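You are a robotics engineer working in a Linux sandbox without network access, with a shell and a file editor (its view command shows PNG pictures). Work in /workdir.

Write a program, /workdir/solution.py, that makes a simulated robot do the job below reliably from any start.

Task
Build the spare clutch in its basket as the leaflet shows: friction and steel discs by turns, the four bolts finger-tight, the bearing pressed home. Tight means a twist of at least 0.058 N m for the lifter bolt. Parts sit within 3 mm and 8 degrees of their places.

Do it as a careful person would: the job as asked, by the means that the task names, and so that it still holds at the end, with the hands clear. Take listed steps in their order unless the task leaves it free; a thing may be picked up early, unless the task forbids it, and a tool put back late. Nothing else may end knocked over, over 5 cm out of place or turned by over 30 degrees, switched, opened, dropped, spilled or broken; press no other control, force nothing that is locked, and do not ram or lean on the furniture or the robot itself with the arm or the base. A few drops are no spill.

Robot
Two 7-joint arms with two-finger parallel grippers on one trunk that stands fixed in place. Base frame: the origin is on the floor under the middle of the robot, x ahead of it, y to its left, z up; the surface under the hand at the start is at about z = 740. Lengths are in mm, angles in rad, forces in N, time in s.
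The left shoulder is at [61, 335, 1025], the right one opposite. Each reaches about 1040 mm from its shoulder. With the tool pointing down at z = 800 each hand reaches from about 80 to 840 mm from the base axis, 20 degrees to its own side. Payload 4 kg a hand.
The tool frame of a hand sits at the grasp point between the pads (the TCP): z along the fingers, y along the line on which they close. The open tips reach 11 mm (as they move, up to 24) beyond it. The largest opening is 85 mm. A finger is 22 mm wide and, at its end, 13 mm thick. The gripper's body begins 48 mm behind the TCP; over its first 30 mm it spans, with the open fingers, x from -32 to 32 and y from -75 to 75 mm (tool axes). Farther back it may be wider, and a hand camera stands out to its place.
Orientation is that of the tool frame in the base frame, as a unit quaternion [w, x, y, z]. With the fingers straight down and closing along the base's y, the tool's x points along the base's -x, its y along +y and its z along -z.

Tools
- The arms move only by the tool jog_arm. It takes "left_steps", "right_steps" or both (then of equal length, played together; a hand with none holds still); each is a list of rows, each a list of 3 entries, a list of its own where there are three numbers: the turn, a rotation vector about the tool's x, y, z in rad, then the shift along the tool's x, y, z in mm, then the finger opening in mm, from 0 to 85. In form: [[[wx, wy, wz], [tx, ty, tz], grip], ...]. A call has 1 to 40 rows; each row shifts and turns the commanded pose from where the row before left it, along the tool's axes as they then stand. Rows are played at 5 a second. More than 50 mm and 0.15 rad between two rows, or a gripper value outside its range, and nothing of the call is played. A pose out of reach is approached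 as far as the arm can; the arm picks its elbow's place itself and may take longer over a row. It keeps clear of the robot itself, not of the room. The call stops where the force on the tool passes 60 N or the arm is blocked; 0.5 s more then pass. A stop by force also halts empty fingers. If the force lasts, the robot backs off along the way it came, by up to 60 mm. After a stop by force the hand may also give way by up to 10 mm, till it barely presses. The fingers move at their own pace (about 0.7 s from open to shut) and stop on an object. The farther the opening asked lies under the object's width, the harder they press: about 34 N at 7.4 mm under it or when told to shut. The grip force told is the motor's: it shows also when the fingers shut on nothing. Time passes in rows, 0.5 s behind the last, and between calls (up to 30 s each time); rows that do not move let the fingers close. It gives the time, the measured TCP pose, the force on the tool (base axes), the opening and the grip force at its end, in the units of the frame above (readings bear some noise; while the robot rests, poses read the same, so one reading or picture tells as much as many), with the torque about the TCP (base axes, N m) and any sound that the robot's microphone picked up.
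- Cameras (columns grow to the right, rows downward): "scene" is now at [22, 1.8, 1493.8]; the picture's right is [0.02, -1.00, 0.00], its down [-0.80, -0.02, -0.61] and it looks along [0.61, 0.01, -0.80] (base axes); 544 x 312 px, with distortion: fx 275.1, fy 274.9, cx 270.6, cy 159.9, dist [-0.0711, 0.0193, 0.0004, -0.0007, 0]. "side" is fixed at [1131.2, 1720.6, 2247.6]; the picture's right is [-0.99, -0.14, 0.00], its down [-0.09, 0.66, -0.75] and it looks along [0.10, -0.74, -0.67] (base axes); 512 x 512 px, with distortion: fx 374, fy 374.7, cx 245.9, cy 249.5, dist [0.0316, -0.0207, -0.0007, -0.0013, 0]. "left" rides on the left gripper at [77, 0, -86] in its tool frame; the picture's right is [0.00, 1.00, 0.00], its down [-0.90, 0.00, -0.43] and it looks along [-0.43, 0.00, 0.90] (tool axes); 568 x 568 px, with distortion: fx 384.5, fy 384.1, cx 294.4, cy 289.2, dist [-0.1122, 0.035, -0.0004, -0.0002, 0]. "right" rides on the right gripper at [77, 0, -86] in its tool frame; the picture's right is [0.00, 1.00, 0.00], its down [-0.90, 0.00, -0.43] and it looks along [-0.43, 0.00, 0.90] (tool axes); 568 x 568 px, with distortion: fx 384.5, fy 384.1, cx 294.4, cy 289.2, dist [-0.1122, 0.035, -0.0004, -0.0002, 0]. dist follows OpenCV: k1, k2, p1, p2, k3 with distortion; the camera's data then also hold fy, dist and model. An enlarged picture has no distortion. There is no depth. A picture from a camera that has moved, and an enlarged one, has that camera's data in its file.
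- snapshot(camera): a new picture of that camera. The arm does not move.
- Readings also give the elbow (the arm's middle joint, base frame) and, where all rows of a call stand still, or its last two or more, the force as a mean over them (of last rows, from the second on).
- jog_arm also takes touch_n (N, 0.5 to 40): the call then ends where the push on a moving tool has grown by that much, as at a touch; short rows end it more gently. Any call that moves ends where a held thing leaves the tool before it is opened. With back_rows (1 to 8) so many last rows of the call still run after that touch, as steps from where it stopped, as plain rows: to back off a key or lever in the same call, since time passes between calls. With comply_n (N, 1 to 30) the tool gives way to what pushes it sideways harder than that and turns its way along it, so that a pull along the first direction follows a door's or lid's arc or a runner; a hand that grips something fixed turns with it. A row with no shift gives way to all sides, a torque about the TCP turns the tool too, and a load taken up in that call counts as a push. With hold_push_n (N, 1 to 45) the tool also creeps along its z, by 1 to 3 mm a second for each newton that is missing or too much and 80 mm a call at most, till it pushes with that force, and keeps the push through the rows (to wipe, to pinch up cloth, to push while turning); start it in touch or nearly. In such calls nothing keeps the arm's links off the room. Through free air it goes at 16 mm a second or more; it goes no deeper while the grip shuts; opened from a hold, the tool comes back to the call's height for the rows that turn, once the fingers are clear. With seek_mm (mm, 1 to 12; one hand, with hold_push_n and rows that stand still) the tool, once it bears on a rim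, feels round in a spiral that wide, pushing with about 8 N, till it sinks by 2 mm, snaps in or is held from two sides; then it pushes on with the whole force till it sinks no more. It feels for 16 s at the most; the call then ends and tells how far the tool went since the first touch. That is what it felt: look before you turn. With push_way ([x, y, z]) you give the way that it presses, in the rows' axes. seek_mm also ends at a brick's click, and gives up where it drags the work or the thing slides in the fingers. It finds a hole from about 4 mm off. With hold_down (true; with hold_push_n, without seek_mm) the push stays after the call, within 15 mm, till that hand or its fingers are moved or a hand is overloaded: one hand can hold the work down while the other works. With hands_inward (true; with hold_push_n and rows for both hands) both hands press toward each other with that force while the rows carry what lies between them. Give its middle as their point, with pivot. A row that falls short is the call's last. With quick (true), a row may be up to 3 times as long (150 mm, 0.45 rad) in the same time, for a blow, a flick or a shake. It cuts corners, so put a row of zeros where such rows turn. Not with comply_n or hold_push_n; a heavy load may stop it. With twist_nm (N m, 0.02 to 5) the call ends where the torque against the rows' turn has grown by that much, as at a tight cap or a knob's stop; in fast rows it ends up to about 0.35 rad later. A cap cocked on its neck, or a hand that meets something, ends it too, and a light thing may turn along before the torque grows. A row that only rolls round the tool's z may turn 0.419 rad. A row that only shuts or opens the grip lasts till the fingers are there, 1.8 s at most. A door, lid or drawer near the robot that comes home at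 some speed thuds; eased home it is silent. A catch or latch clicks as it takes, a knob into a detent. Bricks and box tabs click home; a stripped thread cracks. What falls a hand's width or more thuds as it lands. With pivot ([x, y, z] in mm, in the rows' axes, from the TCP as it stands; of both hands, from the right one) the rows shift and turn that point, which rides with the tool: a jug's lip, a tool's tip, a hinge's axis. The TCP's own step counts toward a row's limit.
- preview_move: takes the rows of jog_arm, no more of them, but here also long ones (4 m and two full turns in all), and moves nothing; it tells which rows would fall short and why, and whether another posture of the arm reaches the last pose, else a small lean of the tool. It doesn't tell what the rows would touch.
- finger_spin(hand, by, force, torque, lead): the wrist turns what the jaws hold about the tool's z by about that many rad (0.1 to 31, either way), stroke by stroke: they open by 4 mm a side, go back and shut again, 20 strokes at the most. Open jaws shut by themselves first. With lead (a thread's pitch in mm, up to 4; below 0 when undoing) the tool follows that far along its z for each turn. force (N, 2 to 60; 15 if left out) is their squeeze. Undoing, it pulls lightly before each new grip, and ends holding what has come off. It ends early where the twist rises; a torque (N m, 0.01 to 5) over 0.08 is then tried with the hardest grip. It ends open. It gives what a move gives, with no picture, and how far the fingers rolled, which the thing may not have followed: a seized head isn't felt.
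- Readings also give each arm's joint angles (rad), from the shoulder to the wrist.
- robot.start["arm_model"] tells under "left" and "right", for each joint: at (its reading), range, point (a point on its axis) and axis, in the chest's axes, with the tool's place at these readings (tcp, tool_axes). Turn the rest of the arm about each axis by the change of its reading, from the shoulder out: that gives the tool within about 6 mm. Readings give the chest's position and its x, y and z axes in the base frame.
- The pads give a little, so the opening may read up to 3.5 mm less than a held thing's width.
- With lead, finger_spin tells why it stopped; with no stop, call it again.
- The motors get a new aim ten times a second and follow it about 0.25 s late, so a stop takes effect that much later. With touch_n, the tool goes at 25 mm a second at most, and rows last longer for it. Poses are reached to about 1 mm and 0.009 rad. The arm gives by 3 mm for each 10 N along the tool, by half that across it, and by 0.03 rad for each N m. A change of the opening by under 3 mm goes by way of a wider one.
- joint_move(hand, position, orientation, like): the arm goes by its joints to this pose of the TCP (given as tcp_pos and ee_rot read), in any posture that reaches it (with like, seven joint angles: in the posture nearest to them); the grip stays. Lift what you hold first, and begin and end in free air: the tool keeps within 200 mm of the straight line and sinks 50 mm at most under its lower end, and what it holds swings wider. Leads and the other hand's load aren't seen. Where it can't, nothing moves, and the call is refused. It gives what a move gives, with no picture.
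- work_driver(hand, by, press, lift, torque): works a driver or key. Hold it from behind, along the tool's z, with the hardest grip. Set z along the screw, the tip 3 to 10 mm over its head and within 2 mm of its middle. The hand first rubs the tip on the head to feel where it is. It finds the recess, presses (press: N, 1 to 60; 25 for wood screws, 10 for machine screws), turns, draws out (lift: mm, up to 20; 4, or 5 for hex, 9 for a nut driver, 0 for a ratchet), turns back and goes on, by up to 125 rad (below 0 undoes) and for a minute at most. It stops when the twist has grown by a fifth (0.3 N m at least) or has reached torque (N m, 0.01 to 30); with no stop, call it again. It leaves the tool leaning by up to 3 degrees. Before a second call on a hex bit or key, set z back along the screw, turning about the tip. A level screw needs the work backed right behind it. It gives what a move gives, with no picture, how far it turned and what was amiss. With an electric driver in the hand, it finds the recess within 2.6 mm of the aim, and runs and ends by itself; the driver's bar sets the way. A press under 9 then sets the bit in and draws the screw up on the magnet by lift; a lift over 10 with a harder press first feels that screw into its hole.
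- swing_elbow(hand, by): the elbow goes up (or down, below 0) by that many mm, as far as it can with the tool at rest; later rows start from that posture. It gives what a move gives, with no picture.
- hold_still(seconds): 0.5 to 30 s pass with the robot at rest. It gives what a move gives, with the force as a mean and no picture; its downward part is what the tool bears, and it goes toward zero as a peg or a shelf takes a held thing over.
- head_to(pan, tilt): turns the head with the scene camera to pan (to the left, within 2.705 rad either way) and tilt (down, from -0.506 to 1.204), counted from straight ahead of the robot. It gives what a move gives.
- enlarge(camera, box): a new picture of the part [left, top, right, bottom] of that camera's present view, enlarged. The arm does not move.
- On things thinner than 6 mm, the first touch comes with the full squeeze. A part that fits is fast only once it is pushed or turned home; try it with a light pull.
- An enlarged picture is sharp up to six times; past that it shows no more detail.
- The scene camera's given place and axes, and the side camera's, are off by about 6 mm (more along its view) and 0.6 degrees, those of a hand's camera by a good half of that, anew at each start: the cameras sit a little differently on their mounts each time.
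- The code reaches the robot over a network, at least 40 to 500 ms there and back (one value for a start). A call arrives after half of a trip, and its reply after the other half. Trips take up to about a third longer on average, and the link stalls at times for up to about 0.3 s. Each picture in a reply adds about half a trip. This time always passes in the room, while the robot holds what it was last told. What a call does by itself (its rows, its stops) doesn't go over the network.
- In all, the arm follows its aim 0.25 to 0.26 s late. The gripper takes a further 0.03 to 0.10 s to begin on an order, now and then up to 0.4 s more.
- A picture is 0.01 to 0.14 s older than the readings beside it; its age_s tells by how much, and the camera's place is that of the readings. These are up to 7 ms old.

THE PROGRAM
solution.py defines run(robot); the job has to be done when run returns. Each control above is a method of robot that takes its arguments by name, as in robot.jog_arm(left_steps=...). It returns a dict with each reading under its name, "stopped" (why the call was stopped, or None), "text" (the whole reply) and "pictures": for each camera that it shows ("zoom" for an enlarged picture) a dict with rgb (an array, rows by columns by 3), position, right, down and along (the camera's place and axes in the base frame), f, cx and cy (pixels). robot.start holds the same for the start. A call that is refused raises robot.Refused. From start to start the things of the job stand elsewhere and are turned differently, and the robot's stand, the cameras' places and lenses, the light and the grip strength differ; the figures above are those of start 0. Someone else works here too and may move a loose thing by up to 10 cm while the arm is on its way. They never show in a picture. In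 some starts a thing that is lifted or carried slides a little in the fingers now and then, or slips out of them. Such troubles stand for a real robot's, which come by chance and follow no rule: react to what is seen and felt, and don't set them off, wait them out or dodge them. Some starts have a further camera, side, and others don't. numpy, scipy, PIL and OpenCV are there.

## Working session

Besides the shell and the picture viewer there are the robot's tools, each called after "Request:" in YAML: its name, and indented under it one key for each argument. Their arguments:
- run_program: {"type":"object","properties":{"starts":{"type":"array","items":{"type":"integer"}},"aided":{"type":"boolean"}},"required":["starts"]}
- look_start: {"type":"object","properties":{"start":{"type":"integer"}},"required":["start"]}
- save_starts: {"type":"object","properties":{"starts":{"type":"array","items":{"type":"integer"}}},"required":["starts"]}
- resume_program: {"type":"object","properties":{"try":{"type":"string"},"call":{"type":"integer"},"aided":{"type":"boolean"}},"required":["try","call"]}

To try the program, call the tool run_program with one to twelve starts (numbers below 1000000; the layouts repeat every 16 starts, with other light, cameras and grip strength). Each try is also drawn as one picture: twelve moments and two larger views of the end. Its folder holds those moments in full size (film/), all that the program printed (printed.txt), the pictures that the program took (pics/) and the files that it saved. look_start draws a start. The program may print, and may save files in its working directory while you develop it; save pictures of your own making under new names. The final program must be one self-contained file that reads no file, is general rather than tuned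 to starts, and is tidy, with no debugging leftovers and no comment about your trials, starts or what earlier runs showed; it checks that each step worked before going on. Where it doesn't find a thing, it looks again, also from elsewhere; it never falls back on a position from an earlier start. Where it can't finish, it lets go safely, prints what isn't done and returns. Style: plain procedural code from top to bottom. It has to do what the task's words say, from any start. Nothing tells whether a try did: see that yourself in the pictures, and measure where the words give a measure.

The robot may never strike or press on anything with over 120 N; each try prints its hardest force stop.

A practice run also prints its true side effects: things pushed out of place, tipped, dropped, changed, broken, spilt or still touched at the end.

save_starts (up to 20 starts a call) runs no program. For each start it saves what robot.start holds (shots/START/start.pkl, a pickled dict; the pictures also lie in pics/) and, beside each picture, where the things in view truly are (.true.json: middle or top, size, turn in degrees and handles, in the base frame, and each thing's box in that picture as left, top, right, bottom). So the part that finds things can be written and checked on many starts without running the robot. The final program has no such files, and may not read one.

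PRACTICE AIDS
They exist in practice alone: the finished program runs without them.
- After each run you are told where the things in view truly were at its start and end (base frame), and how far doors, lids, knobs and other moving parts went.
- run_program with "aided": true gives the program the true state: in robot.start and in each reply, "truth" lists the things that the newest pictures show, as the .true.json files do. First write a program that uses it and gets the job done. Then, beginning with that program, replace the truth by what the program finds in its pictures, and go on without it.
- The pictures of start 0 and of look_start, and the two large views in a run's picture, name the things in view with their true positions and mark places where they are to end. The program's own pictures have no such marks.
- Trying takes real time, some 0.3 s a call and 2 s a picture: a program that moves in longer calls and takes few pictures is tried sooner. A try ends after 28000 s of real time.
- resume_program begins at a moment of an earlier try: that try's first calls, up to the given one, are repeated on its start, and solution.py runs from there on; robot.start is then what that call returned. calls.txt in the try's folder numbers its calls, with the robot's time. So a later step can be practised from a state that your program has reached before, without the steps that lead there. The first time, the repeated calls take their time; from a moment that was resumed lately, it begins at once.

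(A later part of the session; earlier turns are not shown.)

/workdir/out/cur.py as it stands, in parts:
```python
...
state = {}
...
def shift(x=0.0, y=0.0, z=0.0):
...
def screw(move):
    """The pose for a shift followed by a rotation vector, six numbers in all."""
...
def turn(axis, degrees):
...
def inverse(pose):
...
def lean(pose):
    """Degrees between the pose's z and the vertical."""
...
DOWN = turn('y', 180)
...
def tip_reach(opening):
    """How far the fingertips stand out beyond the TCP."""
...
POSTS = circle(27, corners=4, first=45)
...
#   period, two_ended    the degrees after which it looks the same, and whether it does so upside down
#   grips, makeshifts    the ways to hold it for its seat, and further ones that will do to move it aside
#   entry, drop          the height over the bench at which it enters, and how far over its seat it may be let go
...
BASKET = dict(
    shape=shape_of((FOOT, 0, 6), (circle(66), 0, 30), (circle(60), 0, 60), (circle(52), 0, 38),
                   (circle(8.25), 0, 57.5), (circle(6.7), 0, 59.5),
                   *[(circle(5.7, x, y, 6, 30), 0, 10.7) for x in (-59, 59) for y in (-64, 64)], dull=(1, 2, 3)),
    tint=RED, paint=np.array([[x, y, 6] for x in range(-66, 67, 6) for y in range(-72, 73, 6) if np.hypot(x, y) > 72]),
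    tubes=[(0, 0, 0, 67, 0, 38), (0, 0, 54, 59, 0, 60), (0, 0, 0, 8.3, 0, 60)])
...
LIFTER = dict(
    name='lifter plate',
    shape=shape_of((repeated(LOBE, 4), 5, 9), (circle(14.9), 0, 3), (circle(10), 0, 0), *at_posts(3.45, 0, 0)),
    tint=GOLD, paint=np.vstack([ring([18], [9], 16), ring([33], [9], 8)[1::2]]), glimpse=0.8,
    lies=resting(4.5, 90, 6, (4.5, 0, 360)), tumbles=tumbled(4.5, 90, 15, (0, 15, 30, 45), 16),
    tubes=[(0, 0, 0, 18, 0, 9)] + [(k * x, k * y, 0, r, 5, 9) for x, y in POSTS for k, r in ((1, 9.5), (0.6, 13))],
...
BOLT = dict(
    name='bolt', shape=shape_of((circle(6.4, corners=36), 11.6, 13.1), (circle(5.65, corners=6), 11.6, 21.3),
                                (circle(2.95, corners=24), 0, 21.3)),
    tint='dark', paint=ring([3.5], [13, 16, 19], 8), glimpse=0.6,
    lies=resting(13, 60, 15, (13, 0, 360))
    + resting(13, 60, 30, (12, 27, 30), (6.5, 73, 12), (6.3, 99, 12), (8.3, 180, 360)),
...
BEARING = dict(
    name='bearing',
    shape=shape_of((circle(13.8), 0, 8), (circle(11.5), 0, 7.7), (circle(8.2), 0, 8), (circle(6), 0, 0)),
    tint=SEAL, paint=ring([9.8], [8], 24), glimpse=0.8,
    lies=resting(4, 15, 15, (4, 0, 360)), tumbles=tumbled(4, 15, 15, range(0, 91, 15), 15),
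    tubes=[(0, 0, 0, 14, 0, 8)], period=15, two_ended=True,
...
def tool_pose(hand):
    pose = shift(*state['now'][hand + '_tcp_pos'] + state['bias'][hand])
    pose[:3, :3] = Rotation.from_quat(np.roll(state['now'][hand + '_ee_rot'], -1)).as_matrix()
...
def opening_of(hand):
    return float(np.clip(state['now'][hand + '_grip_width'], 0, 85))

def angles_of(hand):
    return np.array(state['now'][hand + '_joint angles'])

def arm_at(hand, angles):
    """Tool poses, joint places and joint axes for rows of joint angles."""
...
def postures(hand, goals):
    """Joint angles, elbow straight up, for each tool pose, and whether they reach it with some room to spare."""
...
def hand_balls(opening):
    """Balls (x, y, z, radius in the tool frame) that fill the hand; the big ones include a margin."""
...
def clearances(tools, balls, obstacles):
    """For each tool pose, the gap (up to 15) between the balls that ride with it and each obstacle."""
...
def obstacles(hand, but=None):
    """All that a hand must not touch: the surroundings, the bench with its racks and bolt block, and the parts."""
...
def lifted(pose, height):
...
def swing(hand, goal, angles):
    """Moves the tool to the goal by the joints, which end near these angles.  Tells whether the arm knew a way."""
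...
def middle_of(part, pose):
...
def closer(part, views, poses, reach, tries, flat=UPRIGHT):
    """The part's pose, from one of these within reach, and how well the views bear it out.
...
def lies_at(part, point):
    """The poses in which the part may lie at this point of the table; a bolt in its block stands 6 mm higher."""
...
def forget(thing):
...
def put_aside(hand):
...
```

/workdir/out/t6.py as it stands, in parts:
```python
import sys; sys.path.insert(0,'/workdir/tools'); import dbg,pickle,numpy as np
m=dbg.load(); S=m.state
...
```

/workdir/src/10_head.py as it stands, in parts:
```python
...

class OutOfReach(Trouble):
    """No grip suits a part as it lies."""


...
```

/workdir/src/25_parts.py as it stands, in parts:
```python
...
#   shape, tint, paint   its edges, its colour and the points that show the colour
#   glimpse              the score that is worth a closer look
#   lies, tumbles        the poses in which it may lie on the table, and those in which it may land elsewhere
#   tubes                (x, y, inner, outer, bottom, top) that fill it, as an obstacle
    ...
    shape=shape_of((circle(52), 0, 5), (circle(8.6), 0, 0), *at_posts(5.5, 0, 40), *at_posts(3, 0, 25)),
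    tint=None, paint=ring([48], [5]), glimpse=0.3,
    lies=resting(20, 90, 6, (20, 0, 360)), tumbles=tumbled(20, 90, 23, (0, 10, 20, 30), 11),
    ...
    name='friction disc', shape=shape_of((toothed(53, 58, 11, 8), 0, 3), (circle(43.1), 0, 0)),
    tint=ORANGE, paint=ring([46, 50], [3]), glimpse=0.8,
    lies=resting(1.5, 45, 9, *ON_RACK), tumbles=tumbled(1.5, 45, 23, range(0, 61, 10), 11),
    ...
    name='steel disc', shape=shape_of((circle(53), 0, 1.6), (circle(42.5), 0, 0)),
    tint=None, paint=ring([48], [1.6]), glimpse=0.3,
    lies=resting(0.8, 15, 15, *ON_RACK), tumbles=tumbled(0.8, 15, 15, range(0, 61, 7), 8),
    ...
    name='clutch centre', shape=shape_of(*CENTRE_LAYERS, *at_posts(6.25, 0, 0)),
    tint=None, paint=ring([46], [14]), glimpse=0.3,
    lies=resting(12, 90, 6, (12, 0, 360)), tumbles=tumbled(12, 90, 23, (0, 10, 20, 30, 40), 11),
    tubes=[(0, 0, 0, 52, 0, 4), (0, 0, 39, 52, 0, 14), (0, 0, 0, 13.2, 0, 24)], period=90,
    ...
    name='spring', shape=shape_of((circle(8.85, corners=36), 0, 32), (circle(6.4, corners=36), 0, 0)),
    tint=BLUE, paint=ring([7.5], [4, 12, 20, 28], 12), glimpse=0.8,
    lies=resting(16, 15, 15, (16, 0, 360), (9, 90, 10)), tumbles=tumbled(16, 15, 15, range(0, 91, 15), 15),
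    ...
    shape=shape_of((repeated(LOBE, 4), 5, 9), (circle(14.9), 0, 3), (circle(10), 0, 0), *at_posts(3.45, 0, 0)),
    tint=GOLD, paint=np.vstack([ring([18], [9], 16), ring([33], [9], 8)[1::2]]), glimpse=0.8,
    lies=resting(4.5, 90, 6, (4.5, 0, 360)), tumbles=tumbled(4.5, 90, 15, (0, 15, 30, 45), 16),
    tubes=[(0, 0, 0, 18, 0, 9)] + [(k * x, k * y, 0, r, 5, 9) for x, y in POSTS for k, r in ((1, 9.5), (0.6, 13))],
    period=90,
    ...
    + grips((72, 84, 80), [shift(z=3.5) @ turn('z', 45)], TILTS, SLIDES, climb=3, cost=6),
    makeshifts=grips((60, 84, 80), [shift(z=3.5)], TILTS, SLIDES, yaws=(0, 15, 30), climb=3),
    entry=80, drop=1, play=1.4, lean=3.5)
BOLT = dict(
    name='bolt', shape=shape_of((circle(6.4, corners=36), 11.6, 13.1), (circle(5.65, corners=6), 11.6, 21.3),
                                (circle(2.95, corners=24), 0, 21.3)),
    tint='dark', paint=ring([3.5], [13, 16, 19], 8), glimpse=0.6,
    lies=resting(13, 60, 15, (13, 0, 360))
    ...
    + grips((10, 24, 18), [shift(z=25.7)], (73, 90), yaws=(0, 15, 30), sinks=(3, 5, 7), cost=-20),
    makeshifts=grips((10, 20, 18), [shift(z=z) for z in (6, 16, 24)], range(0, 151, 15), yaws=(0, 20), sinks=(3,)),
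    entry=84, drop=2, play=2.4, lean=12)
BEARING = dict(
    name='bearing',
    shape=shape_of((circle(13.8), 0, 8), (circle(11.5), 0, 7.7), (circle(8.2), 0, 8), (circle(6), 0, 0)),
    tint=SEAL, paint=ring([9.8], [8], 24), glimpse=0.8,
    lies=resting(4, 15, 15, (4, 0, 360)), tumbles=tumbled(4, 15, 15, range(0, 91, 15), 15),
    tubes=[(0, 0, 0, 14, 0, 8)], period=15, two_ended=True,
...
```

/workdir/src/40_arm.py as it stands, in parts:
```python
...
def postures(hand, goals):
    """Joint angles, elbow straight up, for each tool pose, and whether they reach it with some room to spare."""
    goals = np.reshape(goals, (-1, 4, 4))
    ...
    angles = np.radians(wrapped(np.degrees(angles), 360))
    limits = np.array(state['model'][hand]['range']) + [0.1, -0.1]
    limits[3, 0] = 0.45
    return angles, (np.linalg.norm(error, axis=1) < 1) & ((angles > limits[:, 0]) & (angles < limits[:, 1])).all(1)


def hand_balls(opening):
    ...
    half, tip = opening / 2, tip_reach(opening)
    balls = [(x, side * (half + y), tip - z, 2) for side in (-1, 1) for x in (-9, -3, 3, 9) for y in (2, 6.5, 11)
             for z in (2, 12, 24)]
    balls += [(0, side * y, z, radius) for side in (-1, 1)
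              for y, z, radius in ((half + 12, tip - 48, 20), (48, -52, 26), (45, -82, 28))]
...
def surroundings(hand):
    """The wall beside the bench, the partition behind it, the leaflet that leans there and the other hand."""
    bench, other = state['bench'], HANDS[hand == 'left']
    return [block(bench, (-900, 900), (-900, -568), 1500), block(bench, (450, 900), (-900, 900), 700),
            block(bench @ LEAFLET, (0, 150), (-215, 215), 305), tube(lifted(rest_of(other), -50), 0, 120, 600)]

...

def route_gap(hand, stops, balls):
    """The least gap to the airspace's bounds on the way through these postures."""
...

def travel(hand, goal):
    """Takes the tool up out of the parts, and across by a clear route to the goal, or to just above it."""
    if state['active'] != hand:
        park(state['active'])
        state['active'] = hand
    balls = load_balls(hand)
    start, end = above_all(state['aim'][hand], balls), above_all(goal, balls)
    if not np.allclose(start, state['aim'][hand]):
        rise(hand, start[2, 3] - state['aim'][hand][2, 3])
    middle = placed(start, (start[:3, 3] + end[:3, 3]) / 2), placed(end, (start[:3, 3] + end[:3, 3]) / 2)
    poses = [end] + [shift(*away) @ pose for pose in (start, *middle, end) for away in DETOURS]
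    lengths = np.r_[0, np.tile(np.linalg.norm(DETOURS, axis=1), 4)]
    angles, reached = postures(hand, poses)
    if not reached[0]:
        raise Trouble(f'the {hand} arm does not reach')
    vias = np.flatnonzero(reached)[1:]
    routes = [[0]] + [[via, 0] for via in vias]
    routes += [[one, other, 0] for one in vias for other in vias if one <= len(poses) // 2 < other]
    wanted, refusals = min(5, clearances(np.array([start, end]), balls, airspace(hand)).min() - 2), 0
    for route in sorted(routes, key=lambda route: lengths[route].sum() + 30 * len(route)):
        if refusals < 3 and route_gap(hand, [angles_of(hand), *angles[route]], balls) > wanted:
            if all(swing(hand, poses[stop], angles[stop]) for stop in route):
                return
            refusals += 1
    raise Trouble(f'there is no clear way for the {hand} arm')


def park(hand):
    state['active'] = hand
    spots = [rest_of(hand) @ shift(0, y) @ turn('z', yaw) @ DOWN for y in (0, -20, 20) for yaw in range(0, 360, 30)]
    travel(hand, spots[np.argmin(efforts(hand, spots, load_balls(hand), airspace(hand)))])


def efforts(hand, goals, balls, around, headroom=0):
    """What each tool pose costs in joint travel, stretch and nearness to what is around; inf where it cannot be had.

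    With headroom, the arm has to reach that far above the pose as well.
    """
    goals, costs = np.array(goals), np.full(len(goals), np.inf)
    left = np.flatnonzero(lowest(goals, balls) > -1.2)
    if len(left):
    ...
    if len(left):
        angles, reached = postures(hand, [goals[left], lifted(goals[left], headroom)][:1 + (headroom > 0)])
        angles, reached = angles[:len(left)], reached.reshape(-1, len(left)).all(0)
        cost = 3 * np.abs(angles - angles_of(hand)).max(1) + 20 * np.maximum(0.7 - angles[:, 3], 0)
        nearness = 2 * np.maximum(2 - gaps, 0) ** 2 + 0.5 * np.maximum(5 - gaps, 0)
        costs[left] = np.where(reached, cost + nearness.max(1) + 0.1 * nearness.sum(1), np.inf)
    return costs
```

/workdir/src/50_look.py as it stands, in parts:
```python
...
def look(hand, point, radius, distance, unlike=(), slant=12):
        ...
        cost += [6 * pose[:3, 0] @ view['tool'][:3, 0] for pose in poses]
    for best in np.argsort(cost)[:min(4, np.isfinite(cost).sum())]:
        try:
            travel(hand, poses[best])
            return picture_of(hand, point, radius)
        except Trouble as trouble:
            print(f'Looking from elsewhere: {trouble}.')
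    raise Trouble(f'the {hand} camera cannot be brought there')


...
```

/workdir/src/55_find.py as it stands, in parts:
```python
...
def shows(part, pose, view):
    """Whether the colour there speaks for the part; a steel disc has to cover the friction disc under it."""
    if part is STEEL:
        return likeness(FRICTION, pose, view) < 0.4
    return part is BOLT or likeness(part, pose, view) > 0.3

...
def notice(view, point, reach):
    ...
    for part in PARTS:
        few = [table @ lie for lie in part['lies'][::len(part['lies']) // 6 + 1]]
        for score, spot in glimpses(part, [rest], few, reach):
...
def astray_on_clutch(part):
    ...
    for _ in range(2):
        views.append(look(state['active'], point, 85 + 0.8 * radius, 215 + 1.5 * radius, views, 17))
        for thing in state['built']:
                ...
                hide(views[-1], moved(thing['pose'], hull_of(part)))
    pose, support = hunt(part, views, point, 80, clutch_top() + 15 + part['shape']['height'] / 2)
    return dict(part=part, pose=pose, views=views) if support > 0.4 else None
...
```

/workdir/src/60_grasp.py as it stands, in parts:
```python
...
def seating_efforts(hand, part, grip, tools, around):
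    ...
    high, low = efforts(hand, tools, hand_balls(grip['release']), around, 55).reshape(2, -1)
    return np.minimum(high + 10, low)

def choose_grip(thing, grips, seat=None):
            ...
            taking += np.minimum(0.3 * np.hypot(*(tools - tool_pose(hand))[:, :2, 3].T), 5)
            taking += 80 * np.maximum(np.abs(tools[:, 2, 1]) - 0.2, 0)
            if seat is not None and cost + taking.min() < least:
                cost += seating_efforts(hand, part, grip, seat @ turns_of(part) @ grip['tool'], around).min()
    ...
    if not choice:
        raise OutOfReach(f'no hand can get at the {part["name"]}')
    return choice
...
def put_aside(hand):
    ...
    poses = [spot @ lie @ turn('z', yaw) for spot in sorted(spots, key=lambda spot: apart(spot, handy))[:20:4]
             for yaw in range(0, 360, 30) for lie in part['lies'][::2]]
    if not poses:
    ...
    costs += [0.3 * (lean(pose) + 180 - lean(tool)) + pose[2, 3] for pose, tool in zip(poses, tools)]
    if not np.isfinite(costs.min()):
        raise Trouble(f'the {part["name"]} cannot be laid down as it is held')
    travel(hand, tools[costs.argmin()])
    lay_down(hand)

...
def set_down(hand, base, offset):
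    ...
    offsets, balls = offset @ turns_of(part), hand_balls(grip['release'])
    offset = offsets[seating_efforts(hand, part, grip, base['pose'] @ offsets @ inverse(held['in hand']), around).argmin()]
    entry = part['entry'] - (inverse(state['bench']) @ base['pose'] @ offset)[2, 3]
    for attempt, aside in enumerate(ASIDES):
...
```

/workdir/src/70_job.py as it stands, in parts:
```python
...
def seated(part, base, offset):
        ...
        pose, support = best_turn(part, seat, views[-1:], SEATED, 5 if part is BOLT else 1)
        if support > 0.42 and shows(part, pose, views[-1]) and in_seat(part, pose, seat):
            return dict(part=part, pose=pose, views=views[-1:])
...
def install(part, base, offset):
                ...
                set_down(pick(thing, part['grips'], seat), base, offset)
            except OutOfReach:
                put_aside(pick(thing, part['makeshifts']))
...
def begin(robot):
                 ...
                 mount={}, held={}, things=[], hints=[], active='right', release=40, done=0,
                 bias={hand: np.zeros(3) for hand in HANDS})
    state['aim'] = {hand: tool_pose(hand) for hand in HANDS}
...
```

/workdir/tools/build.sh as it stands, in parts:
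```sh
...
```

```bash
cd /workdir; tools/lg.sh 019_start40 440 447 170 | grep -v "^refine"; tools/lg.sh 019_start32 640 658 150; tools/lg.sh 019_start33 947 954 150
```

```text
440 1034 jm r (815.6 -167.6 941.0 h150 l30.0) w23.7/0 F[0 0 0] e[-0.4  0.3  0.1]   
441 pic v114
notice -> LIF(920.8 -228.6 740.3 h12.6 l0.0)1.09 BEA(767.0 -262.6 740.3 h0.7 l0.0)1.02 | 6 hints 
442 1041 jm r (862.1 -262.5 902.8 h30 l30.2) w23.7/0 F[0 0 0] e[-0.  -0.   0.1]   
443 pic v115
closer -> LIFTER (921.1 -229.3 738.8 h12.6 l0.1) 0.80 T[[-0.9  0.7] z[740.0, 749.0] y-77.0 t0]
find -> LIFTER (921.1 -229.3 738.8 h12.6 l0.1) T[[-0.9  0.7] z[740.0, 749.0] y-77.0 t0]
TROUBLE in choose_grip no hand can get at the lifter plate
choose_grip -> right w60 c14.6 (915.9 -230.4 763.7 h13 l35.9)
444 1048 jm r (915.3 -230.4 818.9 h13 l35.9) w23.7/0 F[1 0 0] e[-0.6  0.  -1.8]   
445 1049 jog r (916.1 -230.2 820.1 h13 l36.0) w84.3/0 F[-1  0  0]   
446 pic v116
best_turn -> LIFTER (921.3 -229.0 738.8 h12.6 l0.2) 0.80 T[[-0.6  1. ] z[740.0, 749.0] y-77.0 t0]
choose_grip -> right w60 c14.6 (916.2 -230.1 763.7 h13 l35.9)
447 1053 jm r (916.1 -230.2 820.1 h13 l36.1) w84.3/0 F[0 0 0] e[-0.1 -0.1 -0.6]   
640 pic v163
refine -> LIFTER (536.4 20.1 815.1 h-0.9 l0.0) from (535.9 19.8 815.1 h-0.9 l0.0) 0.45 T[[ 0.4 -0.9] z[820.0, 829.0] y179.0 t180]
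best_turn -> BOLT (555.9 0.8 817.7 h22.9 l0.8) 0.17 T[[  1.1 -38.2] z[816.0, 838.0] y137.0 t0]
seated -> None
641 1389 jm r (560.5 5.5 923.7 h-30 l0.2) w24.1/0 F[0 1 1] e[-0.1  0.  -0.1]   
642 pic v164
643 1398 jm r (531.0 19.2 926.4 h180 l10.2) w24.1/0 F[0 1 0] e[ 0.1 -0.6 -0.3]   
644 pic v165
hunt -> BOLT (569.2 -58.0 746.0 h-130.5 l92.6) 0.56 T[[ 0.8 -0.4] z[737.0, 756.0] y141.0 t94]
ASTRAY BOLT OK [164, 165] (569.2 -58.0 746.0 h-130.5 l92.6) [([26.0, -86.0, 6.0], 94)]
choose_grip -> right w10 c17.6 (550.3 -80.7 767.1 h54 l44.7)
645 1416 jm r (540.0 -30.8 902.4 h54 l44.8) w24.1/0 F[-1  0 -1] e[-0.6 -0.3 -0. ]   
646 1418 jm r (550.1 -80.4 828.1 h54 l44.7) w24.1/0 F[1 1 0] e[-0.1  0.3 -0.1]   
647 pic v166
best_turn -> BOLT (569.6 -57.9 746.2 h-132.3 l92.1) 0.60 T[[ 1.2 -0.4] z[737.0, 756.0] y141.0 t94]
choose_grip -> right w10 c17.6 (550.2 -80.1 767.6 h55 l44.4)
648 1420 jm r (549.9 -80.0 828.2 h55 l44.4) w24.1/0 F[ 0 -1  0] e[-0.3  0.1  0. ]   
649 1424 jog r (550.0 -80.6 771.2 h55 l44.4) w24.1/0 F[1 0 0]   
650 1426 jog r (550.0 -80.3 766.7 h55 l44.4) w24.1/0 F[ 0 -1  0] STOP row 7: touch  
651 1427 jog r (549.9 -80.1 766.8 h55 l44.4) w10.1/31 F[0 0 0]   
pick -> right
652 1429 jog r (550.5 -80.9 826.4 h55 l44.4) w10.1/32 F[0 0 0]   
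653 joint_move EXC it found no way there; nothing moved
654 1430 jm r (550.1 -80.0 851.8 h55 l44.4) w10.1/31 F[0 0 0] e[0.1 0.3 0.1]   
655 joint_move EXC it found no way there; nothing moved
656 1432 jm r (560.6 -47.5 879.5 h55 l44.4) w10.1/32 F[0 0 0] e[0.5 0.1 0.3]   
657 joint_move EXC it found no way there; nothing moved
TROUBLE in travel there is no clear way for the right arm
PRINT Trying again: there is no clear way for the right arm.
658 1433 hold_still r (560.4 -47.6 879.2 h55 l44.4) w10.1/32 F[0 0 0]   
put_aside right
947 2737 jog r (928.5 -253.0 770.6 h-179 l47.9) w42.0/0 F[-1  1 -1]   
948 2739 jog r (927.8 -253.3 765.6 h-179 l47.8) w42.0/0 F[0 1 0]   
949 2740 jog r (927.7 -253.3 765.8 h-179 l47.9) w26.9/35 F[1 1 0]   
pick -> right
950 2742 jog r (927.3 -254.9 822.8 h-179 l47.8) w26.9/35 F[0 0 0]   
951 joint_move EXC it found no way there; nothing moved
952 joint_move EXC it found no way there; nothing moved
953 2748 jm r (749.7 -91.8 910.1 h-179 l47.9) w26.9/35 F[0 0 0] e[-0.2 -0.2 -0.3]   
954 2750 jm r (572.2 70.5 878.5 h-179 l48.1) w26.9/36 F[-1  0 -1] e[-0.1  0.6  0.2]   
```

```bash
cd /workdir; cat > tools/replay.py <<'E'
"""offline replays from a saved view's state"""
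import sys,pickle,numpy as np; sys.path.insert(0,'/workdir/tools'); import dbg
m=dbg.load(); S=m.state
class Robot:
    class Refused(Exception): pass
    def __init__(s): s.r=S['now']; s.r['stopped']=None; s.w=0; s.verbose=True
    def put(s,h,P,q): s.r[h+'_tcp_pos']=P[:3,3].copy(); s.r[h+'_ee_rot']=np.roll(m.Rotation.from_matrix(P[:3,:3]).as_quat(),1); s.r[h+'_joint angles']=q; return s.r
    def joint_move(s,hand,position,orientation,like):
        P=m.shift(*position); P[:3,:3]=m.Rotation.from_quat(np.roll(orientation,-1)).as_matrix()
        q0=m.angles_of(hand); T,pl,_=m.arm_at(hand,np.linspace(q0,like,30)); p=T[:,:3,3]; d=p[-1]-p[0]; u=np.clip((p-p[0])@d/(d@d+1e-9),0,1)
        if s.verbose: print('   jm',hand,dbg.ps(m,P),'dq',(like-q0).round(1),'q',np.round(like,1),'off %.0f sink %.0f'%(np.linalg.norm(p-p[0]-u[:,None]*d,axis=1).max(),min(p[0,2],p[-1,2])-p[:,2].min()))
        return s.put(hand,P,np.array(like))
    def jog_arm(s,left_steps=None,right_steps=None,**k):
        h='left' if left_steps else 'right'; P=m.lifted(m.tool_pose(h),0); P[:3,3]-=S['bias'][h]
        for w,t,g in left_steps or right_steps: P=P@m.screw([*t,*w])
        s.r[h+'_grip_width']=g if g>0 else s.w
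        q,ok=m.postures(h,P)
        if s.verbose: print('   jog',h,dbg.ps(m,P),ok[0])
        return s.put(h,P,q[0])
    def hold_still(s,**k): return s.r
def at(run,n):
    v=dbg.V(m,run,n); S['robot']=Robot(); return v
def take(thing,grips,seat=None):
    h,g,hold=m.choose_grip(thing,grips,seat); R=S['robot']; P=thing['pose']@hold
    print('grip',h,'w%.0f c%.1f tau %.0f'%(g['width'],g['cost'],180-m.lean(g['tool'])),dbg.ps(m,P))
    R.put(h,P,m.postures(h,P)[0][0]); S['aim'][h]=P; R.w=R.r[h+'_grip_width']=g['width']; S['grip'][h]=0; S['release']=g['opening']; S['active']=h
    m.forget(thing); S['held'][h]={'part':thing['part'],'grip':g,'in hand':m.inverse(g['tool'])}
    return h
E
cat > out/t7.py <<'E'
import sys; sys.path.insert(0,'/workdir/tools'); from replay import *
v=at('019_start40',116); t=[t for t in S['things'] if t['part'] is m.LIFTER][0]
h=take(t,m.LIFTER['makeshifts']); m.put_aside(h)
import glob
n=[int(f[-7:-4]) for f in sorted(glob.glob('runs/019_start33/v*.pkl'))][-3]
v=at('019_start33',n); print(v['d']['by']); t=[t for t in S['things'] if t['part'] is m.BEARING][0]; seat=[b for b in S['built'] if b['part'] is m.LIFTER][0]['pose']@m.shift(z=5)
h=take(t,m.BEARING['grips'],seat); 
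m.picture_of=None
try: m.set_down(h,dict(pose=seat),np.eye(4))
except TypeError: pass
print(S['model']['right']['range'])
E
python out/t7.py
```

```text
grip right w60 c14.6 tau 36 (915.9 -230.4 763.7 h12.7 l35.9)
   jog right (915.9 -230.4 823.7 h12.7 l35.9) True
   jm right (916.4 -231.1 884.4 h12.7 l35.9) dq [ 0.  -0.1  0.  -0.1  0.   0.1 -0. ] q [ 0.1  1.1  0.   0.7 -0.1  0.7 -2.9] off 1 sink 0
   jm right (709.5 -140.8 824.0 h12.0 l36.0) dq [ 0.2 -0.3  0.   1.   1.  -0.6  5.1] q [0.3 0.8 0.  1.7 0.9 0.1 2.1] off 23 sink 0
   jog right (709.5 -140.8 741.0 h12.0 l36.0) True
   jog right (709.5 -140.8 741.0 h12.0 l36.0) True
['set_down', 'set_down', 'line_up']Traceback (most recent call last):
  File "/workdir/out/t7.py", line 6, in <module>
    v=at('019_start33',n); print(v['d']['by']); t=[t for t in S['things'] if t['part'] is m.BEARING][0]; seat=[b for b in S['built'] if b['part'] is m.LIFTER][0]['pose']@m.shift(z=5)
                                                  ~~~~~~~~~~~~~~~~~~~~~~~~~~~~~~~~~~~~~~~~~~~~~~~~~~^^^
IndexError: list index out of range
```

```bash
cd /workdir; cat > out/x1.py <<'E'

def run(robot):
    np.set_printoptions(precision=2,suppress=True,linewidth=200)
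    begin(robot); b=shift(635,70,740); state.update(bench=b,built=[dict(part=BASKET,pose=b)])
    print(np.array(state['model']['right']['range']).round(2).tolist())
    h='right'
    def go(q,name):
        P=arm_at(h,np.array([q]))[0][0]; ok=swing(h,P,np.array(q)); print(name,ok,angles_of(h)); return ok
    A=np.array([0.1,1.1,0,0.7,-0.1,0.7,-2.9]); B=np.array([0.3,0.8,0,1.7,0.9,0.1,2.1])
    for q,P in ((A,shift(916.4,-231.1,884.4)),(B,shift(709.5,-140.8,824))):
        q[:]=postures(h,P@turn('z',12.7)@DOWN@turn('y',36))[0][0] if abs(postures(h,P@turn('z',12.7)@DOWN@turn('y',36))[0][0]-q).max()<0.4 else postures(h,P@turn('z',12.7)@DOWN@turn('y',-36))[0][0]
    print(A,B)
    A0=A.copy(); A0[1]-=0.25
    go(A0,'A0'); go(A,'A')
    if not go(B,'B'):
        for u in (0.5,0.75,1): go(A+(B-A)*u,'u%.2f'%u)
    go(A,'backA')
    for k,d in ((6,5.0),(6,4.0),(6,3.0)):
        C=A0.copy(); go(C,'A0'); C[k]+=d; go(C,'roll%.0f'%d)
    go(A0,'A0')
E
tools/build.sh out/x1.py
```

```text
(no output)
```

Request:
run_program:
  starts: [40]

```text
start 40: the program ran to its end; ended at 112 s after 11 calls; force stops 0; side effects: none; picture: runs/021_start40/film.png
truly, at the start (base frame, mm): four-post plate middle [586.0, -110.0, 760.0], turned -101.0 degrees; friction disc middle [772.0, 394.0, 753.0], turned -68.0 degrees; plain steel disc middle [619.0, 436.0, 749.0], turned -91.0 degrees; friction disc middle [785.0, 245.0, 753.0], turned -62.0 degrees; plain steel disc middle [617.0, 253.0, 753.0], turned -92.0 degrees; friction disc middle [785.0, 100.0, 753.0], turned -56.0 degrees; clutch centre middle [720.0, -85.0, 752.0], turned -85.0 degrees; lifter plate middle [922.0, -230.0, 744.0], turned -77.0 degrees; clutch spring middle [748.0, -345.0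, 756.0], turned -151.0 degrees; clutch spring middle [644.0, -420.0, 756.0], turned -59.0 degrees; clutch spring middle [531.0, 49.0, 756.0], turned 141.0 degrees; clutch spring middle [697.0, -222.0, 756.0], turned -148.0 degrees; lifter bolt middle [607.0, -225.0, 751.0], turned 0.0 degrees; lifter bolt middle [751.0, -216.0, 751.0], turned 155.0 degrees; lifter bolt middle [539.0, -275.0, 751.0], turned 17.0 degrees; lifter bolt middle [627.0, -376.0, 751.0], turned 67.0 degrees
truly, at the end (base frame, mm): four-post plate middle [586.0, -110.0, 760.0], turned -101.0 degrees; friction disc middle [772.0, 394.0, 753.0], turned -68.0 degrees; plain steel disc middle [619.0, 436.0, 749.0], turned -91.0 degrees; friction disc middle [785.0, 245.0, 753.0], turned -62.0 degrees; plain steel disc middle [617.0, 253.0, 753.0], turned -92.0 degrees; friction disc middle [785.0, 100.0, 753.0], turned -56.0 degrees; clutch centre middle [720.0, -85.0, 752.0], turned -85.0 degrees; lifter plate middle [922.0, -230.0, 744.0], turned -77.0 degrees; clutch spring middle [748.0, -345.0, 756.0], turned -151.0 degrees; clutch spring middle [644.0, -420.0, 756.0], turned -59.0 degrees; clutch spring middle [531.0, 49.0, 756.0], turned 141.0 degrees; clutch spring middle [697.0, -222.0, 756.0], turned -148.0 degrees; lifter bolt middle [607.0, -225.0, 751.0], turned 0.0 degrees; lifter bolt middle [751.0, -216.0, 751.0], turned 155.0 degrees; orange ball bearing middle [768.0, -264.0, 744.0], turned -125.0 degrees; clutch leaflet middle [974.0, 70.0, 873.0], turned -90.0 degrees
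[[-3.05, 3.05], [-2.2, 2.2], [-3.05, 3.05], [0.03, 2.53], [-3.05, 3.05], [-2.04, 2.04], [-3.05, 3.05]]
[ 0.08  1.11  0.    0.71 -0.12  0.7  -2.93] [0.3  0.79 0.   1.68 0.82 0.07 2.26]
A0 True [ 0.1   0.86  0.03  0.71 -0.15  0.7  -2.93]
A True [ 0.1   1.11  0.06  0.71 -0.2   0.7  -2.91]
B True [ 0.29  0.79 -0.02  1.68  0.89  0.07  2.19]
backA True [ 0.1   1.11  0.04  0.71 -0.18  0.71 -2.91]
A0 True [ 0.1   0.86  0.04  0.7  -0.16  0.71 -2.92]
roll5 True [ 0.09  0.86  0.01  0.71 -0.14  0.7   2.07]
A0 True [ 0.09  0.86  0.01  0.72 -0.12  0.69 -2.94]
roll4 True [ 0.07  0.86 -0.04  0.71 -0.09  0.7   1.05]
A0 True [ 0.09  0.86  0.01  0.71 -0.14  0.7  -2.93]
roll3 True [ 0.07  0.86 -0.04  0.72 -0.08  0.69  0.04]
A0 True [ 0.1   0.86  0.03  0.72 -0.15  0.7  -2.92]
```

```bash
cd /workdir; tools/lg.sh 019_start33 943 946 100 | grep pic; cat > out/t7.py <<'E'
import sys; sys.path.insert(0,'/workdir/tools'); from replay import *
import glob
n=[int(f[-7:-4]) for f in sorted(glob.glob('runs/019_start33/v*.pkl'))][-4]
class X(Exception): pass
def po(*a): raise X
m.picture_of=po
v=at('019_start33',n); print(v['d']['by']); t=[t for t in S['things'] if t['part'] is m.BEARING][0]; seat=[b for b in S['built'] if b['part'] is m.LIFTER][0]['pose']@m.shift(z=5)
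h=take(t,m.BEARING['grips'],seat); 
try: m.set_down(h,dict(pose=seat),np.eye(4))
except X: pass
v=at('019_start32',166); lif=[b for b in S['built'] if b['part'] is m.LIFTER][0]['pose']; seat=lif@m.shift(*m.POSTS[3],1.7)
t=dict(part=m.BOLT,pose=None)
best=None
for g in m.BOLT['grips']:
    if m.lean(g['tool'])<120: g['cost']+=30
vs=[dbg.V(m,'019_start32',k) for k in (164,165,166)]; S['robot']=Robot()
pose,s=m.closer(m.BOLT,vs,m.lies_at(m.BOLT,np.array([561,-66,746.])),8,2); print(dbg.ps(m,pose),s); t['pose']=pose
h=take(t,m.BOLT['grips'],seat)
try: m.set_down(h,dict(pose=seat),np.eye(4))
except X: pass
E
OMP_NUM_THREADS=1 python out/t7.py
```

```text
945 pic v321
['pick', 'size_up', 'hover']
grip right w27 c17.6 tau 48 (927.3 -252.9 766.5 h-178.6 l47.9)
   jog right (927.3 -252.9 822.5 h-178.6 l47.9) True
   jm right (749.9 -92.0 875.4 h-178.6 l47.9) dq [ 0.4 -0.3  0.   0.6  1.3  0.2 -1.5] q [ 0.5  0.8  0.   1.6  1.7  0.3 -2. ] off 16 sink 0
   jm right (572.2 69.4 878.7 h-179.0 l48.0) dq [ 0.5 -0.1  0.   0.1 -0.3  0.3 -0.1] q [ 0.9  0.8  0.   1.7  1.4  0.6 -2.1] off 16 sink 0
(569.6 -57.9 746.2 h-132.4 l87.9) 0.5455179063236737
grip right w10 c17.6 tau 48 (550.2 -80.1 767.6 h55.2 l44.4)
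   jog right (550.2 -80.1 827.6 h55.2 l44.4) True
   jm right (570.2 -15.1 881.7 h-45.9 l48.0) dq [-0.   0.5  0.  -1.5  1.6  1.2  2.3] q [ 0.2  1.2  0.   0.7 -0.7  1.7  2.2] off 134 sink 0
```

```bash
cd /workdir; cat > out/t8.py <<'E'
import sys; sys.path.insert(0,'/workdir/tools'); from replay import *
import itertools
def balls(opening):
    half, tip = opening / 2, m.tip_reach(opening)
    b=[(x, side * (half + y), tip - z, 2) for side in (-1, 1) for x in (-9, -3, 3, 9) for y,z in ((2,2),(5.5,2),(2,8),(6.5,8),(11,8),(2,15),(11,15),(2,24),(11,24))]
    return np.vstack([b,m.hand_balls(opening)[72:]])
for run,ns,part in (('019_start45',(89,90),m.SPRING),('019_start33',(168,169),m.SPRING),('019_start45',(157,158),m.SPRING),('019_start45',(298,299),m.BOLT),('019_start40',(155,156),m.BOLT)):
    vs=[at(run,n) for n in ns]; nm='spring' if part is m.SPRING else 'bolt'
    c=[t for t in vs[-1]['d']['truth'] if nm in t['name'] and t['tilt']>40 and np.hypot(*(t['centre'][:2]-S['bench'][:2,3]))<100][0]
    ws=[w for w in part['tumbles'] if min(abs(m.lean(w)-c['tilt']),abs(m.lean(w)-180+c['tilt']))<12]
    pose,s=m.closer(part,vs,[m.shift(*c['centre'])@m.shift(z=z)@w for w in ws for z in (-2,2)],3,3,m.FREE)
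    print(run,ns,dbg.ps(m,pose),'%.2f'%s,(m.middle_of(part,pose)-c['centre']).round(1))
    around=m.obstacles('right'); H=part['shape']['height']; w=17.5 if part is m.SPRING else 10
    res=[]
    for z,tau,sl,sink in itertools.product(np.arange(2,H,4),range(0,181,15),(-8,-4,0,4,8),(2,5)):
        g=m.shift(z=z)@m.DOWN@m.turn('y',tau)@m.shift(sl,0,sink-m.tip_reach(w))
        tools=np.array([pose@m.turn('z',y)@g for y in range(0,360,15)]); tools=tools[(np.abs(tools[:,2,1])<0.7)&(tools[:,2,2]<-0.1)]
        if len(tools):
            gap=m.clearances(tools,np.vstack([balls(w+4),balls(w)]),around).min(1); k=gap.argmax()
            res.append((gap[k].round(1),z,tau,sl,sink,round(180-m.lean(tools[k])),round(tools[k][2,1],2)))
    for r in sorted(res)[::-1][:7]: print('    ',*r)
E
OMP_NUM_THREADS=1 python out/t8.py
```

```text
019_start45 (89, 90) (546.2 49.7 795.5 h-153.2 l69.1) 0.41 [ 0.9  0.  -1.8]
     -2.5 18 45 -8 2 27 0.24
     -3.2 30 60 8 2 29 -0.47
     -3.4 30 15 8 2 82 0.47
     -3.4 22 60 -8 2 16 0.24
     -3.4 18 60 -8 2 16 0.24
     -3.6 18 60 -4 2 16 0.24
     -3.8 22 135 8 2 67 0.24
019_start33 (168, 169) (565.0 61.1 796.7 h116.5 l69.8) 0.41 [-0.3  1.2 -0.8]
     -2.4 18 60 -8 2 19 0.28
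     -2.5 30 60 8 2 27 -0.43
     -2.6 18 45 -8 2 29 0.28
     -2.8 30 75 8 5 27 -0.43
     -2.9 30 75 8 2 27 -0.43
     -3.2 30 15 8 2 83 0.43
     -3.3 30 60 8 5 15 -0.2
019_start45 (157, 158) (514.6 60.7 796.5 h121.7 l71.7) 0.46 [ 0.6  0.7 -1.4]
     -3.3 14 60 -8 2 18 0.24
     -3.7 30 60 8 2 30 -0.48
     -4.1 14 135 8 2 65 0.24
     -4.5 30 75 8 2 43 -0.67
     -4.5 30 45 8 2 46 0.67
     -4.5 30 45 -4 2 46 0.67
     -4.6 10 60 -8 2 18 0.24
019_start45 (298, 299) (548.2 -8.8 754.6 h108.1 l89.4) 0.15 [ 0.7  0.3 -0.6]
     4.3 2.0 105 -8 2 22 0.29
     4.1 2.0 90 -8 2 32 0.53
     3.2 2.0 120 -8 2 29 0.03
     3.2 2.0 90 -8 5 17 0.29
     2.5 2.0 105 -8 5 15 0.03
     1.7 2.0 135 -4 2 44 0.03
     1.2 2.0 120 -4 2 33 0.29
019_start40 (155, 156) (613.4 73.3 792.4 h175.9 l73.0) 0.22 [-0.2 -3.1  1.5]
     -3.8 18.0 0 8 5 73 -0.14
     -4.2 18.0 75 8 2 8 0.14
     -4.2 18.0 75 4 2 7 -0.11
     -4.3 18.0 0 8 2 73 -0.14
     -4.4 18.0 90 8 2 18 -0.11
     -4.4 18.0 15 -8 2 58 0.14
     -4.4 14.0 0 8 2 73 -0.14
```

```bash
cd /workdir; cp -r src out/src_019; cat tools/ed.py; cat > out/e1.py <<'E'
import sys; sys.path.insert(0,'/workdir/tools'); from ed import *
sub('src/10_head.py',('''class OutOfReach(Trouble):
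    """No grip suits a part as it lies."""
''','''class NoWay(Trouble):
    """The arm cannot be brought to a pose."""


class NoGrip(Trouble):
    """No grip suits a part as it lies."""
'''))
A='src/40_arm.py'
sub(A,('''and whether they reach it with some room to spare."""''','''and the room left to the joints (-1 if out of reach)."""'''),
('''    limits = np.array(state['model'][hand]['range']) + [0.1, -0.1]
    limits[3, 0] = 0.45
    return angles, (np.linalg.norm(error, axis=1) < 1) & ((angles > limits[:, 0]) & (angles < limits[:, 1])).all(1)
''','''    low, high = np.transpose(state['model'][hand]['range'])
    room = np.c_[angles - low, high - angles, angles[:, 3] - 0.35].min(1)
    return angles, np.where(np.linalg.norm(error, axis=1) < 1, room, -1)
'''),
('''    balls = [(x, side * (half + y), tip - z, 2) for side in (-1, 1) for x in (-9, -3, 3, 9) for y in (2, 6.5, 11)
             for z in (2, 12, 24)]
''','''    section = (2, 2), (6.5, 2), (11, 6), (2, 12), (6.5, 12), (11, 14), (2, 24), (11, 24)
    balls = [(x, side * (half + y), tip - z, 2) for side in (-1, 1) for x in (-9, -3, 3, 9) for y, z in section]
'''),
('''    """The wall beside the bench, the partition behind it, the leaflet that leans there and the other hand."""''',
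 '''    """The wall beside the bench, the partition and the leaflet behind it, the other hand and the robot's trunk."""'''),
('''tube(lifted(rest_of(other), -50), 0, 120, 600)]''','''tube(lifted(rest_of(other), -50), 0, 120, 600),
            block(shift(), (-300, 40), (-200, 200), 1150)]'''))
fn(A,'swing','''def swing(hand, goal, angles, halvings=0):
    """Moves the tool to the goal by the joints, which end near these angles; if refused, in halves.

    Tells whether it got there.
    """
    quaternion = np.roll(Rotation.from_matrix(goal[:3, :3]).as_quat(), 1)
    try:
        stopped = call('joint_move', hand=hand, position=(goal[:3, 3] - state['bias'][hand]).tolist(),
                       orientation=quaternion.tolist(), like=angles.tolist())['stopped']
    except state['robot'].Refused:
        halfway = (angles_of(hand) + angles) / 2
        return (halvings > 0 and swing(hand, arm_at(hand, halfway[None])[0][0], halfway, halvings - 1)
                and swing(hand, goal, angles, halvings - 1))
    state['aim'][hand] = tool_pose(hand) if stopped else goal
    if stopped:
        raise Trouble(f'the {hand} arm was stopped on its way ({stopped})')
    return True
''')
fn(A,'route_gap','''def route_is_clear(hand, stops, balls):
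    """Whether hand and elbow keep in the airspace on the way through these postures, as well as they do at its ends."""
    path = np.vstack([np.linspace(start, end, 20) for start, end in zip(stops, stops[1:])])
    tools, places, _ = arm_at(hand, path)
    elbows, around = np.array([shift(*place) for place in places[:, 3]]), airspace(hand)
    gaps = np.c_[clearances(tools, balls, around), clearances(elbows, np.array([[0, 0, 0, 60]]), around)]
    return (gaps > np.minimum(gaps[[0, -1]].min(0) - 2, 5)).all()
''')
fn(A,'travel','''def travel(hand, goal):
    """Takes the tool up out of the parts, and across by a clear route to the goal, or to just above it."""
    if state['active'] != hand:
        park(state['active'])
        state['active'] = hand
    balls = load_balls(hand)
    start, end = above_all(state['aim'][hand], balls), above_all(goal, balls)
    if not np.allclose(start, state['aim'][hand]):
        rise(hand, start[2, 3] - state['aim'][hand][2, 3])
    middle = placed(start, (start[:3, 3] + end[:3, 3]) / 2), placed(end, (start[:3, 3] + end[:3, 3]) / 2)
    poses = np.array([end] + [shift(*away) @ pose for pose in (start, *middle, end) for away in DETOURS])
    lengths = np.r_[0, np.tile(np.linalg.norm(DETOURS, axis=1), 4)]
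    angles, room = postures(hand, poses)
    vias = 1 + np.flatnonzero(room[1:] > 0.05)
    routes = [[0]] + [[via, 0] for via in vias]
    routes += [[one, other, 0] for one in vias for other in vias if one <= len(poses) // 2 < other]
    tries = 3 * (room[0] > 0.01)
    for route in sorted(routes, key=lambda route: lengths[route].sum() + 30 * len(route)):
        if tries and route_is_clear(hand, [angles_of(hand), *angles[route]], balls):
            if all(swing(hand, poses[stop], angles[stop], 3) for stop in route):
                return
            tries -= 1
    state['barred'][hand].append(goal)
    raise NoWay(f'there is no clear way for the {hand} arm')


def barred(hand, goals):
    """For each tool pose, how many times the hand has failed to get to one like it."""
    return sum((np.linalg.norm(goals[:, :3, 3] - pose[:3, 3], axis=1) < 90)
               & (np.linalg.norm(goals[:, :3, :3] - pose[:3, :3], axis=(1, 2)) < 0.6) for pose in state['barred'][hand])


def travel_to_best(hand, goals, costs):
    """Travels to the cheapest of the goals that the arm can get to.  Returns its number."""
    for _ in range(5 * np.isfinite(costs.min())):
        best = np.argmin(costs + 100 * barred(hand, np.array(goals)))
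        try:
            travel(hand, goals[best])
            return best
        except NoWay as trouble:
            print(f'Going elsewhere: {trouble}.')
    raise NoWay(f'the {hand} hand cannot be brought there')
''')
sub(A,('''    travel(hand, spots[np.argmin(efforts(hand, spots, load_balls(hand), airspace(hand)))])''','''    travel_to_best(hand, spots, efforts(hand, spots, load_balls(hand), airspace(hand)))'''),
('''        angles, reached = postures(hand, [goals[left], lifted(goals[left], headroom)][:1 + (headroom > 0)])
        angles, reached = angles[:len(left)], reached.reshape(-1, len(left)).all(0)
        cost = 3 * np.abs(angles - angles_of(hand)).max(1) + 20 * np.maximum(0.7 - angles[:, 3], 0)
''','''        angles, room = postures(hand, [goals[left], lifted(goals[left], headroom)][:1 + (headroom > 0)])
        angles, room = angles[:len(left)], room.reshape(-1, len(left)).min(0)
        cost = 3 * np.abs(angles - angles_of(hand)).max(1) + 30 * np.maximum(0.3 - room, 0)
'''),
('np.where(reached, cost + nearness','np.where(room > 0.1, cost + nearness'))
sub('src/50_look.py',('''    for best in np.argsort(cost)[:min(4, np.isfinite(cost).sum())]:
        try:
            travel(hand, poses[best])
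            return picture_of(hand, point, radius)
        except Trouble as trouble:
            print(f'Looking from elsewhere: {trouble}.')
    raise Trouble(f'the {hand} camera cannot be brought there')
''','''    travel_to_best(hand, poses, cost)
    return picture_of(hand, point, radius)
'''))
G='src/60_grasp.py'
sub(G,('raise OutOfReach(','raise NoGrip('),
('''            taking += 80 * np.maximum(np.abs(tools[:, 2, 1]) - 0.2, 0)
''','''            taking += 80 * np.maximum(np.abs(tools[:, 2, 1]) - 0.2, 0) + 100 * barred(hand, tools)
'''),
('''    return np.minimum(high + 10, low)''','''    return np.minimum(high + 10, low) + 100 * barred(hand, tools[:len(low)])'''),
('''    if not np.isfinite(costs.min()):
        raise Trouble(f'the {part["name"]} cannot be laid down as it is held')
    travel(hand, tools[costs.argmin()])
''','''    travel_to_best(hand, tools, costs)
'''),
('''for lie in part['lies'][::2]]''','''for lie in part['lies'][::2] + part.get('props', [])]'''))
sub('src/70_job.py',('except OutOfReach:','except NoGrip:'),
('''                 bias={hand: np.zeros(3) for hand in HANDS})''','''                 bias={hand: np.zeros(3) for hand in HANDS}, barred={hand: [] for hand in HANDS})'''),
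("support > 0.42 and shows(part, pose, views[-1]) and in_seat","support > part['sure'] and shows(part, pose, views[-1]) and in_seat"))
E
python out/e1.py; grep -n "def line_up" -A48 src/60_grasp.py | head -5
```

```text
def sub(f,*pairs):
    s=open(f).read()
    for a,b in pairs:
        assert s.count(a)==1,(f,s.count(a),a)
        s=s.replace(a,b)
    open(f,'w').write(s)
def fn(f,name,new):
    """replace top-level function"""
    import re
    s=open(f).read()
    m=re.search(r'^def %s\(.*?(?=^\S|\Z)'%name,s,re.S|re.M); assert m,name
    body=m.group(0); tail=body[len(body.rstrip('\n')):]
    s=s[:m.start()]+(new.strip('\n')+tail if new.strip() else '')+s[m.end():]
    open(f,'w').write(s)
187:def line_up(hand, base, offset):
188-    """Brings the held part over its seat and measures both.  Returns the tool's pose that would seat it."""
189-    held = state['held'][hand]
190-    part, radius = held['part'], held['part']['shape']['radius']
191-    goal = base['pose'] @ offset @ inverse(held['in hand'])
```

```bash
cd /workdir; cat > out/e2.py <<'E'
import sys; sys.path.insert(0,'/workdir/tools'); from ed import *
sub('src/40_arm.py',('''    middle = placed(start, (start[:3, 3] + end[:3, 3]) / 2),''','''    if np.allclose(start, end):
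        return
    middle = placed(start, (start[:3, 3] + end[:3, 3]) / 2),'''))
sub('src/60_grasp.py',('''    offset = offsets[seating_efforts(hand, part, grip, base['pose'] @ offsets @ inverse(held['in hand']), around).argmin()]
''','''    costs = seating_efforts(hand, part, grip, base['pose'] @ offsets @ grip['tool'], around)
    offset = offsets[travel_to_best(hand, base['pose'] @ offsets @ inverse(held['in hand']), costs)]
'''))
P='src/25_parts.py'
sub(P,('''#   glimpse              the score that is worth a closer look
''','''#   glimpse, sure        the score that is worth a closer look, and the support that shows it in its seat
'''),
('''#   tubes  ''','''#   props                leaning poses from which it tips over right side up
#   tubes  '''),
("paint=ring([48], [5]), glimpse=0.3,","paint=ring([48], [5]), glimpse=0.3, sure=0.55,"),
("[3]), glimpse=0.8,","[3]), glimpse=0.8, sure=0.42,"),
("[1.6]), glimpse=0.3,","[1.6]), glimpse=0.3, sure=0.42,"),
("[14]), glimpse=0.3,","[14]), glimpse=0.3, sure=0.55,"),
("tumbles=tumbled(12, 90, 23, (0, 10, 20, 30, 40), 11)","tumbles=tumbled(12, 90, 23, range(0, 61, 10), 11)"),
("12), glimpse=0.8,","12), glimpse=0.8, sure=0.42,"),
("[1::2]]), glimpse=0.8,","[1::2]]), glimpse=0.8, sure=0.68,"),
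("8), glimpse=0.6,","8), glimpse=0.6, sure=0.42,"),
("24), glimpse=0.8,","24), glimpse=0.8, sure=0.42,"),
('''    lies=resting(4.5, 90, 6, (4.5, 0, 360)), tumbles=tumbled(4.5, 90, 15, (0, 15, 30, 45), 16),
''','''    lies=resting(4.5, 90, 6, (4.5, 0, 360), (4.5, 180, 360)), props=resting(4.5, 90, 45, (30, 45, 30), (34, 60, 30)),
    tumbles=tumbled(4.5, 90, 15, (0, 15, 30, 45, 135, 150, 165, 180), 16),
'''),
('''yaws=(0, 15, 30), climb=3),
    entry=80''','''yaws=(0, 15, 30), climb=3)
    + grips((72, 84, 80), [shift(z=7) @ DOWN @ turn('z', 45)], (60,), (10,), sinks=(3,), cost=20),
    entry=80'''),
('''    makeshifts=grips((10, 20, 18), [shift(z=z) for z in (6, 16, 24)], range(0, 151, 15), yaws=(0, 20), sinks=(3,)),
''','''    makeshifts=grips((10, 20, 18), [shift(z=z) for z in (6, 16, 24)], range(0, 151, 15), yaws=(0, 20), sinks=(3,))
    + grips((10, 17, 17), [shift(z=z) for z in (4, 17)], range(45, 136, 15), (8,), yaws=(0, 20), sinks=(2,), cost=20),
'''),
("lies=resting(4, 15, 15, (4, 0, 360)),","lies=resting(4, 15, 15, (4, 0, 360), (14, 90, 15)),"))
sub('src/55_find.py',('''    """Whether the colour there speaks for the part; a steel disc has to cover the friction disc under it."""
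    if part is STEEL:
        return likeness(FRICTION, pose, view) < 0.4
''','''    """Whether the colour there speaks for the part; a grey one has to cover the friction disc under it."""
    if part is STEEL or part is CENTRE:
        return likeness(FRICTION, lifted(pose, 9 * (part is CENTRE)), view) < 0.4
'''),
('''85 + 0.8 * radius, 215 + 1.5 * radius''','''85 + 1.1 * radius, 215 + 2 * radius'''),
('''hunt(part, views, point, 80, ''','''hunt(part, views, point, 75 + 0.7 * radius, '''),
("part['lies'][::len(part['lies']) // 6 + 1]","part['lies'][::len(part['lies']) // 8 + 1]"))
E
python out/e2.py; cat out/t5.py
```

```text
"""regression of notice on survey views"""
import sys,time,glob; sys.path.insert(0,'tools'); import dbg,numpy as np,collections
m=dbg.load()
NM={'four-post plate':m.PLATE,'friction disc':m.FRICTION,'plain steel disc':m.STEEL,'clutch centre':m.CENTRE,'lifter plate':m.LIFTER,'clutch spring':m.SPRING,'lifter bolt':m.BOLT}
for run in sys.argv[1:]:
    things=[];hints=[];T={};t0=time.time();k=0
    for f in sorted(glob.glob('runs/%s/v0[0-3]*.pkl'%run)):
        by=dbg.loads(m,f)['by']
        if 'find' in by or 'install' in by: break
        if 'survey' not in by: continue
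        v=dbg.loadv(m,f); D=v['d']; m.state.update(things=things,hints=hints); k+=1
        m.notice(v,D['point'],D['radius']/0.82); things,hints=m.state['things'],m.state['hints']
        for t in D['truth']:
            p=m.BEARING if 'bearing' in t['name'] else NM.get(t['name'])
            if p: T[p['name'],tuple(t['centre'])]=t
    def near(th): return min([(np.linalg.norm(m.middle_of(th['part'],th['pose'])-c),c,t['tilt']) for (n,c),t in T.items() if n==th['part']['name']],default=(99,0,0))
    false=[(t['part']['name'],t['pose'][:2,3].round(),round(t['merit'],2)) for t in things if near(t)[0]>9]
    got={near(t)[1] for t in things if near(t)[0]<=9}
    off=[(t['part']['name'],round(near(t)[0]),round(m.lean(t['pose'])),near(t)[2]) for t in things if near(t)[0]<=9 and (near(t)[0]>4.5 or abs(m.lean(t['pose'])-near(t)[2])>10)]
    print(run,len(things),'false',false,'missed',[k for k in T if k[1] not in got],'off',off,'hints',dict(collections.Counter(h['part']['name'] for h in hints)),'%.1f s/view'%((time.time()-t0)/k),flush=True)
```

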